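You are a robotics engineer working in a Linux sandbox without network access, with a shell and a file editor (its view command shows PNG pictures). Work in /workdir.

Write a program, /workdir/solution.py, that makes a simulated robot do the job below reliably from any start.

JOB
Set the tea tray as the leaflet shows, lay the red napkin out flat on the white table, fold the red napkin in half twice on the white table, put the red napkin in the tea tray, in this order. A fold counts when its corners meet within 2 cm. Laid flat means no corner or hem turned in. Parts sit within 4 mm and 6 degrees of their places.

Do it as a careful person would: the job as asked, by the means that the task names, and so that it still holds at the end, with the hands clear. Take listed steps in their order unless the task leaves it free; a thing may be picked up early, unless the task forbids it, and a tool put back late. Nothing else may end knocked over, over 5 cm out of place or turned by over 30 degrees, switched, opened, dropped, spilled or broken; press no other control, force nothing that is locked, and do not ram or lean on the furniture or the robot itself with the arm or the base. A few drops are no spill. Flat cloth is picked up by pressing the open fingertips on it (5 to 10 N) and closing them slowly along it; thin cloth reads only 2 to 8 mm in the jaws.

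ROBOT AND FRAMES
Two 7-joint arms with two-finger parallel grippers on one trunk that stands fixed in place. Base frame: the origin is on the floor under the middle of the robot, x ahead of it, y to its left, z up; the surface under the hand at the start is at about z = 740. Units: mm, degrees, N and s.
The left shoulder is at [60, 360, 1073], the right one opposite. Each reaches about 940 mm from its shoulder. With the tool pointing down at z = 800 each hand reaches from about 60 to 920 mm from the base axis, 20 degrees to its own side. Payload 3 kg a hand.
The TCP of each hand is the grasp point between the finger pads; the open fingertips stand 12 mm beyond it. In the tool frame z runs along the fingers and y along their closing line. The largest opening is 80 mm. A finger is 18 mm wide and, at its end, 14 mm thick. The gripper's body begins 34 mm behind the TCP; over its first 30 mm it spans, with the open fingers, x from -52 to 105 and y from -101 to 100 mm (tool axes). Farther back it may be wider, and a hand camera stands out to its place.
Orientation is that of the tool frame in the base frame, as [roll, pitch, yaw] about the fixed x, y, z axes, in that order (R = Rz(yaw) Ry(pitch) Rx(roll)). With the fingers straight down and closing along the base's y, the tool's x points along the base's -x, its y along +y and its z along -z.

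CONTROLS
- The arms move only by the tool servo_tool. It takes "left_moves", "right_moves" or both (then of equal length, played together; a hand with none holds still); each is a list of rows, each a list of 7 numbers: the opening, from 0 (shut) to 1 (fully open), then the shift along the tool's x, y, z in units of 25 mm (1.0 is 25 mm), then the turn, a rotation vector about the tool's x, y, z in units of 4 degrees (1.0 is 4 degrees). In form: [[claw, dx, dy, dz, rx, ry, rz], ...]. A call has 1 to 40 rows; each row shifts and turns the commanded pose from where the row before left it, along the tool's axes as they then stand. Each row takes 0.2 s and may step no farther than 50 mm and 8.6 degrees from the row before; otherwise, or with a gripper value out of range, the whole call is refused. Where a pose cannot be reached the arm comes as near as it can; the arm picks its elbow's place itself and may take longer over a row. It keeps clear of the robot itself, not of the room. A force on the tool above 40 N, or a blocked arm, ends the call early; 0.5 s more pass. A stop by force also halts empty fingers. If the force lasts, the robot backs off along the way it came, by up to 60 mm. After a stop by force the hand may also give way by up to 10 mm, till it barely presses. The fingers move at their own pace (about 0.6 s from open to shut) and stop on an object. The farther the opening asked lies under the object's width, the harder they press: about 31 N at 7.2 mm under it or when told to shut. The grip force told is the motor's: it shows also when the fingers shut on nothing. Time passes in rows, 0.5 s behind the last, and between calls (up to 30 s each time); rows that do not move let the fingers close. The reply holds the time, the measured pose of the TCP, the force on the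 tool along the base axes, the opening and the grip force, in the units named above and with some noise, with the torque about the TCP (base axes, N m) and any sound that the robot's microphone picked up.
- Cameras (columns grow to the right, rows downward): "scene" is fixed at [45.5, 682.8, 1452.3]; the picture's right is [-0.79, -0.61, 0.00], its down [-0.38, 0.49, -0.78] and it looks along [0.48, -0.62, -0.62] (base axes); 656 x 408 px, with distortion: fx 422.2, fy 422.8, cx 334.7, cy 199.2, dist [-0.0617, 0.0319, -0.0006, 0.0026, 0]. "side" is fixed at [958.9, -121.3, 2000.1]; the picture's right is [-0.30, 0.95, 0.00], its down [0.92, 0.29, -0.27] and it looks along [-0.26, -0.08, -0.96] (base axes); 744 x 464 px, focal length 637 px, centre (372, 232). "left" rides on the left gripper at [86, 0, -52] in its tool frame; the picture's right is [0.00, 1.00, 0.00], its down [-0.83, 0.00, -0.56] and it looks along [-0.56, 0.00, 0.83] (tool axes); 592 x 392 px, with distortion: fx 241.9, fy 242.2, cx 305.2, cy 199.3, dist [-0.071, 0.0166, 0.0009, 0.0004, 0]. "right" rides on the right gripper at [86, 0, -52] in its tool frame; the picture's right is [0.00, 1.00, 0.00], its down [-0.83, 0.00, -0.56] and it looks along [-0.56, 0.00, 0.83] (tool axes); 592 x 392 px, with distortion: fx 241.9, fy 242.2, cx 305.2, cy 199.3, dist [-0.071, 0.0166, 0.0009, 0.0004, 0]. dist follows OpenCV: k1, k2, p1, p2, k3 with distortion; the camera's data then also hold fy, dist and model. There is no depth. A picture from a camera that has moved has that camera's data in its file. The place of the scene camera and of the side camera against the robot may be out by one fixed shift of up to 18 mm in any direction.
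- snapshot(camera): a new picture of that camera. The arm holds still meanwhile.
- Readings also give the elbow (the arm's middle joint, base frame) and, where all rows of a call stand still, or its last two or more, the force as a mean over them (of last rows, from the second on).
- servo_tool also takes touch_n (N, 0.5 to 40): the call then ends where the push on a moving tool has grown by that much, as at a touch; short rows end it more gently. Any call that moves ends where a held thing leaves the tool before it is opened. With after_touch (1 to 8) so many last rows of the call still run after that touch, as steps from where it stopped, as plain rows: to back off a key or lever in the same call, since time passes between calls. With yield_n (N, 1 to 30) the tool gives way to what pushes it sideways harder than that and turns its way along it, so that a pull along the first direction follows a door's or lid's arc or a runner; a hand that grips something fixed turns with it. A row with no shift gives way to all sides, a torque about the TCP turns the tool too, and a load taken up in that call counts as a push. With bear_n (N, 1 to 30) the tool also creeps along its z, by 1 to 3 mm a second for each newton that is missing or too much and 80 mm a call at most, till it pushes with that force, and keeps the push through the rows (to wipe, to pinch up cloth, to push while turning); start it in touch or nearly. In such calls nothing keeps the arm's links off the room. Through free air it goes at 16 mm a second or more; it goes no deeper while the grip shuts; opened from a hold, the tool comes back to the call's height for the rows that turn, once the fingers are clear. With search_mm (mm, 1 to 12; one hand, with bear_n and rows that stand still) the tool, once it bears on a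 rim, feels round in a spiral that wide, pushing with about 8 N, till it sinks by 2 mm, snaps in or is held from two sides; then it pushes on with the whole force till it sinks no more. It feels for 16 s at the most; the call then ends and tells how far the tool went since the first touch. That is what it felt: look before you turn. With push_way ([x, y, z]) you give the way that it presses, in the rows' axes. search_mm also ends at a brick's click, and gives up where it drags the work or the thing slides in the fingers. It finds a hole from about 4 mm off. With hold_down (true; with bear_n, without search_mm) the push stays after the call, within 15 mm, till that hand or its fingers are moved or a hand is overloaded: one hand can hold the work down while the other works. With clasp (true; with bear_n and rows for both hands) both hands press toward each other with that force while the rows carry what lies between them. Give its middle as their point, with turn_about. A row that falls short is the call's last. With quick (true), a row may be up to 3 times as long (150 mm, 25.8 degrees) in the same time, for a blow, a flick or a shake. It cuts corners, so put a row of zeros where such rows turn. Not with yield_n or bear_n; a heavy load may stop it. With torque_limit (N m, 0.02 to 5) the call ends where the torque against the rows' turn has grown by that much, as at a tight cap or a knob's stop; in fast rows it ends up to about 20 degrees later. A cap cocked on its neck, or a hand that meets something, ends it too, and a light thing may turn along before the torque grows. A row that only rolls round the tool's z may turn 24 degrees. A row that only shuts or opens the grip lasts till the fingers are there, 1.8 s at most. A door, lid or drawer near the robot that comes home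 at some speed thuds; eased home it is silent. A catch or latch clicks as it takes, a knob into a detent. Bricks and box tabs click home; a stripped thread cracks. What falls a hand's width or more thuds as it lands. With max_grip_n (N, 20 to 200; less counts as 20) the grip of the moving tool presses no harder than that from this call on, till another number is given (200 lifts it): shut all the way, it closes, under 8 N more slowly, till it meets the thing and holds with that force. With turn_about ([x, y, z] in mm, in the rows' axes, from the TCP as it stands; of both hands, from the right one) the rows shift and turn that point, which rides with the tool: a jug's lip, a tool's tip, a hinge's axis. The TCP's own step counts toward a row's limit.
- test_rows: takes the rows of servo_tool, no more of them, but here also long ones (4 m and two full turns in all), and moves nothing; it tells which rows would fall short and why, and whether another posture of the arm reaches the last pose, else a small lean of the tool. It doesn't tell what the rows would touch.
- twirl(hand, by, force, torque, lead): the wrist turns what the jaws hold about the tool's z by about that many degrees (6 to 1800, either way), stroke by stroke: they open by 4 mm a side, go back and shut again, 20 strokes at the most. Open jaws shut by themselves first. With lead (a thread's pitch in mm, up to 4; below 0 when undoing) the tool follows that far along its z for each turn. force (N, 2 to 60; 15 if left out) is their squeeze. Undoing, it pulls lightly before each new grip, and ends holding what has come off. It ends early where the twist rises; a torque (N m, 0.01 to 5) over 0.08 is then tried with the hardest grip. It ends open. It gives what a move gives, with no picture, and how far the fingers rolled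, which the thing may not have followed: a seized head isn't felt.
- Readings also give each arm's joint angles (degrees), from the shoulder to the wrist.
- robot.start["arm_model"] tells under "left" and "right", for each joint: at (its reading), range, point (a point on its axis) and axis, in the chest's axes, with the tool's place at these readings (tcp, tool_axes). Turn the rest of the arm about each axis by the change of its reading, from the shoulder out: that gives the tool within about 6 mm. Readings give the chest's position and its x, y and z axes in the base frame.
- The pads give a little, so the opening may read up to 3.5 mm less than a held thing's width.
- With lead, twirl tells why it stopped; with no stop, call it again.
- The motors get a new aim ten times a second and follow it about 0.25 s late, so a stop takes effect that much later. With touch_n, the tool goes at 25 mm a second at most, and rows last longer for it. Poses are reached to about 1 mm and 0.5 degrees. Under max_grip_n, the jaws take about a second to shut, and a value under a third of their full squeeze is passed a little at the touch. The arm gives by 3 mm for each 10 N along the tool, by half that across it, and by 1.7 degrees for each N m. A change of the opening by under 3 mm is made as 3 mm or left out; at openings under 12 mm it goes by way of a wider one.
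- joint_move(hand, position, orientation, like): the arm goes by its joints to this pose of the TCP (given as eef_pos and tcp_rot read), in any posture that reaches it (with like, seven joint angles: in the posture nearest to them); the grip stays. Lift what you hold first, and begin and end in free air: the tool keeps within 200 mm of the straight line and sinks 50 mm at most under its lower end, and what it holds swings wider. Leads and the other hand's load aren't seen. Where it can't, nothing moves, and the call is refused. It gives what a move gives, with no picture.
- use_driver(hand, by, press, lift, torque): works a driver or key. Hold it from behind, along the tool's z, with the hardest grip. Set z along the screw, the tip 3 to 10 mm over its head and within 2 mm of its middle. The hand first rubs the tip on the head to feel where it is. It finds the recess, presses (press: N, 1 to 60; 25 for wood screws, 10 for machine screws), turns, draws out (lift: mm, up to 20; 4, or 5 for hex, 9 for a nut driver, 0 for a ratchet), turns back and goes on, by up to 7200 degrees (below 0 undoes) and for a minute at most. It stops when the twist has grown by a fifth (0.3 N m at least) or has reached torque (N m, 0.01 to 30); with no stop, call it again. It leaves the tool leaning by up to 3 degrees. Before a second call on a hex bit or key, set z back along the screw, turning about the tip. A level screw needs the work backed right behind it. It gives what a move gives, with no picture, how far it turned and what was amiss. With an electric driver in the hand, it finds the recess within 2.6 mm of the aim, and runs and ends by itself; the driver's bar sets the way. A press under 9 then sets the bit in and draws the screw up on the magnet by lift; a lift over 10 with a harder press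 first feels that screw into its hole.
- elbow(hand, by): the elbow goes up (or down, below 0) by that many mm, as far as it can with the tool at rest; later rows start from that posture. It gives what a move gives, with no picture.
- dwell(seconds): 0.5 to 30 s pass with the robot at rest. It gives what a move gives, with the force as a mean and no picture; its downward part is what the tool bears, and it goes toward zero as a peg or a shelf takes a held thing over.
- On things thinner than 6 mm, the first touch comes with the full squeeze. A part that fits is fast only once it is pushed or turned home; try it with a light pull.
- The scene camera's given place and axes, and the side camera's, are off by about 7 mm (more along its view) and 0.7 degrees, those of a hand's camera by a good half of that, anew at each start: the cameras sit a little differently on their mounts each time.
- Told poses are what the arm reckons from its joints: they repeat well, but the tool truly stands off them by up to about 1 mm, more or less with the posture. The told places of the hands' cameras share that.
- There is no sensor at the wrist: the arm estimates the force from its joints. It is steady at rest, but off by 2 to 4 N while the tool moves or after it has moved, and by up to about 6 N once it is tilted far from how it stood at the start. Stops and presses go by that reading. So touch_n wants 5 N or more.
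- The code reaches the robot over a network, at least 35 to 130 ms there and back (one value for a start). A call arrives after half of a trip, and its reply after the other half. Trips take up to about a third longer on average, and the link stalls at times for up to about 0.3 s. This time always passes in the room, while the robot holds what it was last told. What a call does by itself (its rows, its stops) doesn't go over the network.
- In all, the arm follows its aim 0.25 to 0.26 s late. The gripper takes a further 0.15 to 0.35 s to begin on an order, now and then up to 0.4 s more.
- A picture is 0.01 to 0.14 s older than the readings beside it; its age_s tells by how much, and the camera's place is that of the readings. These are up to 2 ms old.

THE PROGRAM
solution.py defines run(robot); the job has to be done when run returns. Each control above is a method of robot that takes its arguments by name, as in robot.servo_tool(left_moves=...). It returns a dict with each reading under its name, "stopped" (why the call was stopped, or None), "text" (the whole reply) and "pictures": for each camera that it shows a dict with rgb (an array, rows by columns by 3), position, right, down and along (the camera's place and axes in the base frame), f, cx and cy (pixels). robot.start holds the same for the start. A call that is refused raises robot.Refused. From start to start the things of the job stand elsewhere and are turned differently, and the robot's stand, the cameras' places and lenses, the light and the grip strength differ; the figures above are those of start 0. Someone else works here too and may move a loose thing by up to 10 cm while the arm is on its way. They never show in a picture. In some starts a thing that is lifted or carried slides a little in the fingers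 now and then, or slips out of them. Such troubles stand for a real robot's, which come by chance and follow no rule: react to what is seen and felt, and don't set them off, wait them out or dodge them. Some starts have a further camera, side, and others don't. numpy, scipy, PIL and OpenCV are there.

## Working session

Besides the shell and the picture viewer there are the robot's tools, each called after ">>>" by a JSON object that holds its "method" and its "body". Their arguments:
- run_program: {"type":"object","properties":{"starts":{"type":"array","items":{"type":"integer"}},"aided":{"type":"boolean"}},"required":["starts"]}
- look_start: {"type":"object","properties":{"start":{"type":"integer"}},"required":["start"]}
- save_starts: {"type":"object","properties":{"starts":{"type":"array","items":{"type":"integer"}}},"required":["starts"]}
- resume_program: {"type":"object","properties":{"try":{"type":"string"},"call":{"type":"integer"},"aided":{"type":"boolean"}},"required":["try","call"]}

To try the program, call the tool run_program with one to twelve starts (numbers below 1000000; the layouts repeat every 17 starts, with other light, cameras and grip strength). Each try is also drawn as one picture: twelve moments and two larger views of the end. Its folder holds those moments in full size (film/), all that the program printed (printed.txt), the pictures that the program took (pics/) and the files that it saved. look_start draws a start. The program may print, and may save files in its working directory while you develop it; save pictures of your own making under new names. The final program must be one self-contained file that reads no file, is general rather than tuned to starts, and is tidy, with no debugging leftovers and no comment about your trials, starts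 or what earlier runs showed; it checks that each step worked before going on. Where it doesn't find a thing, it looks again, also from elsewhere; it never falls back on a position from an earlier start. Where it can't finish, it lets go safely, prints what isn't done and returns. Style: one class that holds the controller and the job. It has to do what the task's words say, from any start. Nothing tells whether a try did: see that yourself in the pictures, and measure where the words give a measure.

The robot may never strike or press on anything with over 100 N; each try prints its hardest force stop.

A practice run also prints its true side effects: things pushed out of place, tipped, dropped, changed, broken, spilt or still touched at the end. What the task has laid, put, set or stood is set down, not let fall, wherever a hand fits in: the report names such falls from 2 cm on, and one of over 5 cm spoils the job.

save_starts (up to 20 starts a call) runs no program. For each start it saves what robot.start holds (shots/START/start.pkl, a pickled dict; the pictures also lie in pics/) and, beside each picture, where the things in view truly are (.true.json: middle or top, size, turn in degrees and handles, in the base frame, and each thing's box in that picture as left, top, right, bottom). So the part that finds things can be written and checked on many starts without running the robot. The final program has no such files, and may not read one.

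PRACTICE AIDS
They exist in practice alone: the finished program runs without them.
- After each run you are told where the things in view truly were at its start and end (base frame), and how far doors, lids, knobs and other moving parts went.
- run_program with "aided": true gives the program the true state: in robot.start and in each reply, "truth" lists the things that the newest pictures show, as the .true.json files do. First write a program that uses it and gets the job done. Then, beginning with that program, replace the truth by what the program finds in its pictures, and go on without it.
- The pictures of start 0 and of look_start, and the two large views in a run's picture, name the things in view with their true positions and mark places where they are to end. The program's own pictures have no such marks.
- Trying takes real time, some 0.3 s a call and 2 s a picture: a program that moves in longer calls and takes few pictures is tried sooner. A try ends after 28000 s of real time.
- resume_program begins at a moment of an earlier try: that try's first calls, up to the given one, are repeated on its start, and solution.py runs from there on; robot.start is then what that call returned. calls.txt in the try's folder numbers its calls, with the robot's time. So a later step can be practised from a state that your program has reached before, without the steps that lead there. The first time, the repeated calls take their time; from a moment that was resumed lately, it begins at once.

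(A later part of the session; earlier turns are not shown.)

```bash
cd /workdir && sed -n 1,420p solution.py
```

```text
"""Sets the tea tray, lays the napkin flat, folds it twice and puts it in the tray."""
import cv2
import numpy as np
from scipy.ndimage import gaussian_filter1d, map_coordinates
from scipy.optimize import least_squares
from scipy.spatial.transform import Rotation

HANDS = ("left", "right")
SHOULDER = {"left": np.array([60.0, 360.0]), "right": np.array([60.0, -360.0])}
SHOULDER_HEIGHT = 1073.0
ELBOW_UP = [0.0, 0.0, 0.0, 120.0, 0.0, 60.0, 0.0]
TABLE = 740.0
TOUCH = TABLE + 12.5            # height of the TCP when the fingertips touch the table
TABLE_BOX = (200, 1000, -800, 600)
FINGER_ROW = 255                # the fingers show below this row of a hand camera's picture
TRAY_HALF = np.array([133.8, 183.6])
TRAY_RIM = TABLE + 20
TRAY_FLOOR = TABLE + 7
NAPKIN = 310.0
RING_ROW = -129.0               # place of the three rings along the tray
NEAREST_FOLD = 520.0            # least x of the napkin's middle at which the elbows leave room to fold it
# The way of the fingertip that raises an overhanging hem: ahead of the table's edge, above the table.
SCOOP = [(-10, -23), (-8, -18), (-7, -8), (-5, -2), (-2, 4), (2, 9), (6, 16)]
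BODY_BOX = [(-52, -101, -200), (105, 100, -34)]     # the gripper's body in the tool frame

# profile: (radius, height) from the foot up. tint: the mix of red, green and blue that marks the part.
# grip: height of the TCP over the foot. width: what the jaws hold. tilt: of the hand that holds it.
# ring: its place across the tray. Heights of its foot over the table: seat (in its place), entry (as it
# is brought in) and lift (as it is carried: low, yet clear of the tray's rim if it slides in the jaws).
PARTS = {
    "tea glass": dict(profile=[(25, 0), (28.7, 88)], tint=(-1, 1, 0),
                      grip=68, width=56.5, tilt=0, ring=86.5, seat=7, entry=38, lift=38),
    "tea infuser": dict(profile=[(20, 0), (23, 60), (28, 60.1), (28, 72)], tint=(-0.5, 0, 0),
                        grip=72, width=56.3, tilt=0, ring=86.5, seat=35, entry=112, lift=32),
    "sugar pot": dict(profile=[(26, 0), (28.5, 8), (28.5, 55)], tint=(-1, 0, 1),
                      grip=44, width=57, tilt=-8, ring=0, seat=7, entry=46, lift=46),
    "sugar pot lid": dict(profile=[(23.5, 0), (23.5, 6), (29, 6.1), (29, 9), (7, 15), (8.3, 31.5)],
                          tint=(-1, 0, 1), grip=26, width=16.2, tilt=0, ring=0, seat=56, entry=78, lift=38),
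    "milk jug": dict(profile=[(25, 0), (28.5, 22), (21.5, 53), (25.3, 69)], tint=(0, 1, -1),
                     grip=54, width=46.7, tilt=0, ring=-86.5, seat=7, entry=38, lift=38),
}
# Height of a part's middle when it lies on its side.
LYING = {"tea glass": 28, "tea infuser": 25, "sugar pot": 28.5, "milk jug": 27}


def turn(axis, degrees):
    """Rotation matrix about a base axis (by name) or about a vector."""
    vector = np.eye(3)["xyz".index(axis)] if isinstance(axis, str) else unit(axis)
    return Rotation.from_rotvec(vector * np.radians(degrees)).as_matrix()


def tool(yaw=0.0, tilt=0.0):
    """Fingers down; at yaw 0 they close along y. A positive tilt raises the camera."""
    return turn("z", yaw) @ np.diag([-1.0, 1.0, -1.0]) @ turn("y", tilt)


def at(xy, z):
    return np.array([xy[0], xy[1], z], float)


def unit(vector):
    return np.asarray(vector, float) / (np.linalg.norm(vector, axis=-1, keepdims=True) + 1e-12)


def heading(vector):
    return np.degrees(np.arctan2(vector[1], vector[0]))


def axes(degrees):
    """The x and y axes, as rows, of a frame turned in the table's plane."""
    return turn("z", degrees)[:2, :2].T


def wrap(degrees, period, middle=0.0):
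    return (degrees - middle + period / 2) % period - period / 2 + middle


class TeaJob:
    """The controller (motion and cameras) and the job that is built on it."""

    def __init__(self, robot):
        self.robot = robot
        self.state = robot.start
        self.claw = {hand: 1.0 for hand in HANDS}
        self.mount = {hand: np.zeros(6) for hand in HANDS}
        self.white = {}
        self.tray = None
        self.near_edge = self.left_edge = self.wall = None
        self.feet = {}
        self.off_ring = {}
        self.done = []
        self.held = None
        self.napkin = None

    # ---------------------------------------------------------------- motion

    def position(self, hand):
        return np.array(self.state[hand + "_eef_pos"], float)

    def orientation(self, hand):
        return Rotation.from_euler("xyz", self.state[hand + "_tcp_rot"], degrees=True).as_matrix()

    def opening(self, hand):
        return self.state[hand + "_opening"]

    def legs(self, hand, way):
        """Pairs of (position, orientation, claw) along a way; None keeps a value."""
        before = (self.position(hand), self.orientation(hand), self.claw[hand])
        for point in way:
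            after = tuple(old if new is None else new for old, new in zip(before, point))
            yield before, after
            before = after

    def rows(self, hand, way, counts):
        rows = []
        for ((p0, r0, c0), (p1, r1, c1)), count in zip(self.legs(hand, way), counts):
            spin = Rotation.from_matrix(r0.T @ r1).as_rotvec() / count
            for i in range(count):
                frame = r0 @ Rotation.from_rotvec(spin * i).as_matrix()
                rows.append([float(np.clip(c0 + (c1 - c0) * (i + 1) / count, 0, 1)),
                             *(frame.T @ (p1 - p0) / count / 25).tolist(),
                             *(np.degrees(spin) / 4).tolist()])
        return rows

    def move(self, ways, step=40.0, least=1, rest=2, **options):
        """Lead the hands along their ways together; True if no call was stopped."""
        counts = np.max([[max(np.linalg.norm(b[0] - a[0]) / step,
                              np.degrees(Rotation.from_matrix(a[1].T @ b[1]).magnitude()) / 8)
                          for a, b in self.legs(hand, way)] for hand, way in ways.items()], axis=0)
        counts = np.maximum(np.ceil(counts), least).astype(int)
        rows = {hand: self.rows(hand, way, counts) for hand, way in ways.items()}
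        for own in rows.values():
            own += [[own[-1][0]] + [0.0] * 6] * rest
        for first in range(0, counts.sum() + rest, 40):
            part = {hand: own[first:first + 40] for hand, own in rows.items()}
            self.state = self.robot.servo_tool(
                **{hand + "_moves": own for hand, own in part.items()}, **options)
            self.claw.update({hand: own[-1][0] for hand, own in part.items()})
            if self.state["stopped"]:
                return False
        return True

    def go(self, hand, *way, **options):
        return self.move({hand: way}, **options)

    def in_reach(self, hand, way):
        """Whether a hand could follow a way from where it is."""
        reply = self.robot.test_rows(**{hand + "_moves": self.rows(hand, way, [2] * len(way))})
        return "every row is in reach" in reply["text"]

    def reached(self, hand, position, orientation):
        off = Rotation.from_matrix(self.orientation(hand).T @ orientation).magnitude()
        return np.linalg.norm(self.position(hand) - position) < 6 and np.degrees(off) < 4

    def strain(self, hand, position, orientation):
        """By how much a pose puts the wrist too near its shoulder or too far from it."""
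        wrist = (position - at(SHOULDER[hand], SHOULDER_HEIGHT)) @ orientation - [0, 0, 207]
        span = np.hypot(np.linalg.norm(wrist[:2]) - 88, wrist[2])
        return max(0.0, 215 - span, span - 695)

    def swing(self, hand, position, orientation):
        """Go by the joints to a high pose, with the elbow up."""
        try:
            self.state = self.robot.joint_move(
                hand=hand, position=position.tolist(), like=ELBOW_UP,
                orientation=Rotation.from_matrix(orientation).as_euler("xyz", degrees=True).tolist())
        except self.robot.Refused:
            pass

    def fly(self, hand, position, orientation, claw=None, clear=TABLE + 90, step=45.0):
        """Go up to a clear height, across and down; True if the hand got there."""
        for attempt in range(2):
            here = self.position(hand)
            top = max(clear, min(here[2], position[2]))
            way = [(at(here, top), None, None)] if here[2] < top - 5 else []
            way.append((at(position, max(top, position[2])), orientation, claw))
            if position[2] < top:
                way.append((position, None, None))
            if not self.go(hand, *way, step=step) or self.reached(hand, position, orientation):
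                break
            if attempt == 0:
                self.go(hand, (at(self.position(hand), TABLE + 230), None, None))
                self.swing(hand, at(position, max(position[2], TABLE + 230)), orientation)
        return self.reached(hand, position, orientation)

    def park(self, hand):
        """Lift a hand and take it aside, with its elbow up."""
        place = np.array([400.0, SHOULDER[hand][1] * (1.8 if hand == "left" else 1.25), TABLE + 330])
        if self.reached(hand, place, tool()):
            return
        self.go(hand, (at(self.position(hand), max(self.position(hand)[2], TABLE + 230)), None, None),
                (None, None, 1.0), rest=0)
        self.swing(hand, place, tool())
        if not self.reached(hand, place, tool()):
            self.fly(hand, place, tool())

    # --------------------------------------------------------------- cameras

    def look(self, hand):
        return self.view(hand, self.robot.snapshot(camera=hand)["pictures"][hand])

    def view(self, hand, picture):
        """A picture of a hand's camera, scaled so that the table is white, with its geometry."""
        u, _, vt = np.linalg.svd(np.array([picture[k] for k in ("right", "down", "along")], float))
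        view = {"hand": hand, "place": np.array(picture["position"], float), "axes": u @ vt,
                "focal": np.array([picture["f"], picture.get("fy", picture["f"])]),
                "centre": np.array([picture["cx"], picture["cy"]]),
                "dist": np.array(picture.get("dist", [0.0] * 5), float),
                "opening": self.opening(hand), "rgb": np.asarray(picture["rgb"], np.float32)}
        if hand not in self.white:
            pixels = self.plan(view, view["rgb"], TABLE_BOX, TABLE, 8.0)
            pixels = pixels[np.isfinite(pixels[..., 0])]
            level = pixels.min(axis=1)
            self.white[hand] = np.median(pixels[level >= np.percentile(level, 85)], axis=0)
        view["rgb"] = view["rgb"] / self.white[hand]
        logs = np.log(cv2.GaussianBlur(view["rgb"], (0, 0), 0.8) + 0.02)
        view["warm"] = logs[..., 0] - logs[..., 1]
        view["yellow"] = logs[..., 1] - logs[..., 2]
        return view

    def camera(self, view, mount=None):
        """Place and axes of a view's camera with the correction of its mount."""
        mount = self.mount[view["hand"]] if mount is None else mount
        return (view["place"] + mount[:3] @ view["axes"],
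                Rotation.from_rotvec(np.radians(mount[3:])).as_matrix() @ view["axes"])

    def project(self, view, points, mount=None):
        place, frame = self.camera(view, mount)
        local = (points - place) @ frame.T
        depth = np.maximum(local[..., 2], 1e-3)
        x, y = local[..., 0] / depth, local[..., 1] / depth
        k1, k2, p1, p2 = view["dist"][:4]
        r2 = np.minimum(x * x + y * y, 4.0)
        gain = 1 + k1 * r2 + k2 * r2 * r2
        bent = np.stack([x * gain + 2 * p1 * x * y + p2 * (r2 + 2 * x * x),
                         y * gain + 2 * p2 * x * y + p1 * (r2 + 2 * y * y)], axis=-1)
        return bent * view["focal"] + view["centre"]

    def in_sight(self, view, uv):
        """Which pixels lie in the picture and are not hidden by the hand's own fingers."""
        aside = np.abs(uv[..., 0] - view["centre"][0])
        fingers = (uv[..., 1] > FINGER_ROW) & (aside > view["opening"] - 10)
        return np.all((uv > 4) & (uv < np.array(view["rgb"].shape[1::-1]) - 5), axis=-1) & ~fingers

    def sample(self, view, image, points):
        """An image's values at a grid of points in space; NaN where they are out of sight."""
        uv = self.project(view, points).astype(np.float32)
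        values = cv2.remap(np.asarray(image, np.float32), uv, None, cv2.INTER_LINEAR)
        values[~self.in_sight(view, uv)] = np.nan
        return values

    def plan(self, view, image, box, z, grain):
        """An image laid out on the plane at height z: rows along x, columns along y."""
        x, y = np.meshgrid(np.arange(box[0], box[1], grain), np.arange(box[2], box[3], grain),
                           indexing="ij")
        return self.sample(view, image, np.stack([x, y, np.full_like(x, z)], axis=-1))

    def edges(self, view, tint, points, outward, reach):
        """Near each point of an outline, where a tint falls off most sharply toward the outside.

        Gives the pixels, the directions across and the sharpness, which is 0 out of sight.
        """
        uv = self.project(view, points)
        along = unit(self.project(view, points + np.cross([0, 0, 1], outward)) - uv)
        across = along[:, ::-1] * [-1, 1]
        steps = np.arange(-reach - 3, reach + 3.01, 0.25)
        spots = (uv[:, None] + steps[:, None] * across[:, None]).astype(np.float32)
        image = view["rgb"] @ np.float32(tint)
        values = sum(cv2.remap(image, spots + np.float32(k * along[:, None]), None, cv2.INTER_LINEAR)
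                     for k in (-1, 0, 1)) / 3
        fall = -4 * gaussian_filter1d(values, 3, axis=1, order=1)
        rows, best = np.arange(len(uv)), 12 + fall[:, 12:-12].argmax(axis=1)
        before, peak, after = (fall[rows, best + k] for k in (-1, 0, 1))
        offset = steps[best] + np.clip((before - after) / (before - 2 * peak + after - 1e-9) / 8, -0.2, 0.2)
        found = self.in_sight(view, uv) & (peak >= before) & (peak >= after)
        return uv + offset[:, None] * across, across, peak * found

    # ------------------------------------------------ the tray and the table

    def on_tray(self, offset):
        return self.tray[:2] + np.asarray(offset, float) @ axes(self.tray[2])

    def spot_tray(self, view):
        """Rough place and turn of the tray: a wooden oblong with a rim of something else, or None."""
        wood = (view["warm"] > 0.12) & (view["yellow"] > 0.8 * view["warm"] - 0.03) & (view["yellow"] < 0.9)
        seen = np.nan_to_num(self.plan(view, wood * 2.0 - 1, TABLE_BOX, TRAY_RIM, 4.0))
        cells = np.stack(np.meshgrid(*[np.arange(-260, 261, 4.0)] * 2, indexing="ij"), axis=-1)
        best, place = 0.9, None
        for yaw in range(-30, 31, 3):
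            out = (np.abs(cells @ axes(yaw).T) - TRAY_HALF).max(axis=-1)
            inner, border = (out < 0) & (out > -40), (out > 0) & (out < 24)
            score = cv2.filter2D(seen, -1, np.float32(inner / inner.sum() - border / border.sum()),
                                 borderType=cv2.BORDER_CONSTANT)
            if score.max() > best:
                cell = np.array(np.unravel_index(score.argmax(), score.shape))
                best, place = score.max(), np.append(cell * 4.0 + TABLE_BOX[::2], yaw)
        return place

    def tray_rim(self, tray):
        """Points on the outside of the tray's rim, and the outward direction at each."""
        points, outward = [], []
        for k, sign in ((0, 1), (0, -1), (1, 1), (1, -1)):
            for shift in np.arange(18 - TRAY_HALF[1 - k], TRAY_HALF[1 - k] - 17, 8.0):
                points.append(np.roll([sign * TRAY_HALF[k], shift], k))
                outward.append(np.roll([sign, 0.0], k))
        points, outward = np.array(points) @ axes(tray[2]) + tray[:2], np.array(outward) @ axes(tray[2])
        return np.insert(points, 2, TRAY_RIM, axis=1), np.insert(outward, 2, 0, axis=1)

    def fit_tray(self, views, move_tray=True, move_camera=False):
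        """Fit the tray's place, the camera's mount, or both, to the rim; True if the rim fits."""
        hand = views[0]["hand"]
        start = np.concatenate([self.tray, self.mount[hand]])
        play = np.concatenate([np.full(3, 100 if move_tray else 1e-3),
                               np.repeat([3, 0.4], 3) if move_camera else np.full(6, 1e-3)])
        fit = start
        for reach in (14, 6, 3, 2):
            points, outward = self.tray_rim(fit[:3])
            found = []
            for view in views:
                pixels, across, sharpness = self.edges(view, (1, 0, -1), points, outward, reach)
                inside = np.sum((view["place"] - points) * outward, axis=1) < 0
                found.append((view, pixels, across, (sharpness > 0.025) & inside))

            def misses(values):
                rim = self.tray_rim(values[:3])[0]
                return np.concatenate([
                    np.sum((self.project(view, rim, values[3:]) - pixels) * across, axis=1)[good]
                    for view, pixels, across, good in found] + [0.3 * (values - start) / play])

            fit = least_squares(misses, fit, loss="cauchy", f_scale=reach / 6).x
            self.mount[hand] = fit[3:]
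        if np.sum(np.abs(misses(fit)[:-9]) < 0.7) < 40 * len(views):
            self.mount[hand] = start[3:]
            return False
        self.tray = fit[:3]
        return True

    def table_edge(self, view, inside, way):
        """Coordinate of the table's edge that lies from the point inside along an axis, or None."""
        way = np.array(way, float)
        aside = np.linspace(-150, 150, 31)[:, None] * np.abs(way[::-1])
        steps = np.arange(0, 400, 0.5)
        points = np.insert(inside + aside[:, None] + steps[:, None] * way, 2, TABLE, axis=2)
        light = self.sample(view, view["rgb"].min(axis=2), points)
        drop = np.median(np.nan_to_num(-gaussian_filter1d(light, 3, axis=1, order=1)), axis=0)
        return (inside + way * steps[drop.argmax()]) @ np.abs(way) if drop.max() > 0.008 else None

    def look_from(self, hand, offset, height, yaw, tilt):
        """A picture from a place over the tray."""
        self.fly(hand, at(self.on_tray(offset), TABLE + height), tool(yaw, tilt), 1.0, clear=TABLE + 150)
        return self.look(hand)

    def follow_tray(self, view):
        """Take the tray's place from a view if it has moved; False if the tray does not show."""
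        before = self.tray
        if before is None or not self.fit_tray([view]):
            self.tray = self.spot_tray(view)
            if self.tray is None or not self.fit_tray([view]):
                self.tray = before
                return False
        if before is not None and np.all(np.abs(self.tray - before) < [1.5, 1.5, 0.5]):
            self.tray = before
        return True

    def find_tray(self):
        """Look over the table from high up until the tray shows."""
        for x, y, yaw in ((560, -200, 0), (620, -320, 0), (480, -100, 0), (600, 0, -20), (500, -400, 20)):
            self.fly("right", np.array([x, y, TABLE + 360]), tool(yaw, 22), 1.0, clear=TABLE + 200)
            if self.follow_tray(self.look("right")):
                return
        raise RuntimeError("the tray cannot be found")

    def calibrate(self, hand, poses):
        """Set a hand's camera true on the tray's rim; gives the views that were taken for it."""
        for attempt in range(3):
            views = [self.look_from(hand, *pose) for pose in poses]
            if self.fit_tray(views, move_tray=hand == "right", move_camera=True):
                return views
            self.park(hand)
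            self.find_tray()
            self.park("right")
        raise RuntimeError("the tray's rim does not show clearly")

    def find_edge(self, hand, view, offset, way):
        """The table's edge, from a place beside the tray outward; looks closer if it does not show."""
        for step in range(4):
            edge = self.table_edge(view, self.on_tray(offset), way)
            if edge is not None:
                return edge
            view = self.look_from(hand, np.array(offset) + np.array(way) * 60 * step, 280, 0, 20)
        raise RuntimeError("the table's edge cannot be found")

    def survey(self):
        """Find the tray, the table's edges and the parts."""
        self.park("left")
        self.find_tray()
        views = self.calibrate("right", [((-20, -100), 170, -60, 15), ((-10, -70), 180, 0, 25),
                                         ((-10, -60), 180, 90, 20), ((-130, -140), 240, 0, 20),
                                         ((-130, 120), 240, 0, 20)])
        self.wall = self.find_edge("right", views[3], (0, -230), (0, -1))
        self.near_edge = self.find_edge("right", views[4], (-160, 120), (-1, 0))
        self.note_parts(views[3:])

    # ------------------------------------------------------ seeing the parts

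    def silhouette(self, view, name, foot):
        """Points on the outline of an upright part, from its foot, and the outward direction at each."""
        radii, heights = np.array(PARTS[name]["profile"], float).T
        levels = np.union1d(heights, np.arange(0, heights[-1], 4.0))
        radii = np.interp(levels, heights, radii)
        angles = np.radians(np.arange(0, 360, 4.0))
        outward = np.tile(np.stack([np.cos(angles), np.sin(angles), 0 * angles], axis=1), (len(levels), 1))
        points = outward * np.repeat(radii, len(angles))[:, None]
        points[:, 2] = np.repeat(levels, len(angles))
        rays = self.camera(view)[0] - foot - points
        slopes = rays[:, :2] / rays[:, 2:]
        passing = points[:, None, :2] + slopes[:, None] * (levels - points[:, 2:])[..., None]
        free = (np.linalg.norm(passing, axis=2) - radii).min(axis=1) > -0.1
        points, outward = points[free], outward[free]
        apart = np.unique(np.round(self.project(view, points + foot) / 2), axis=0, return_index=True)[1]
```

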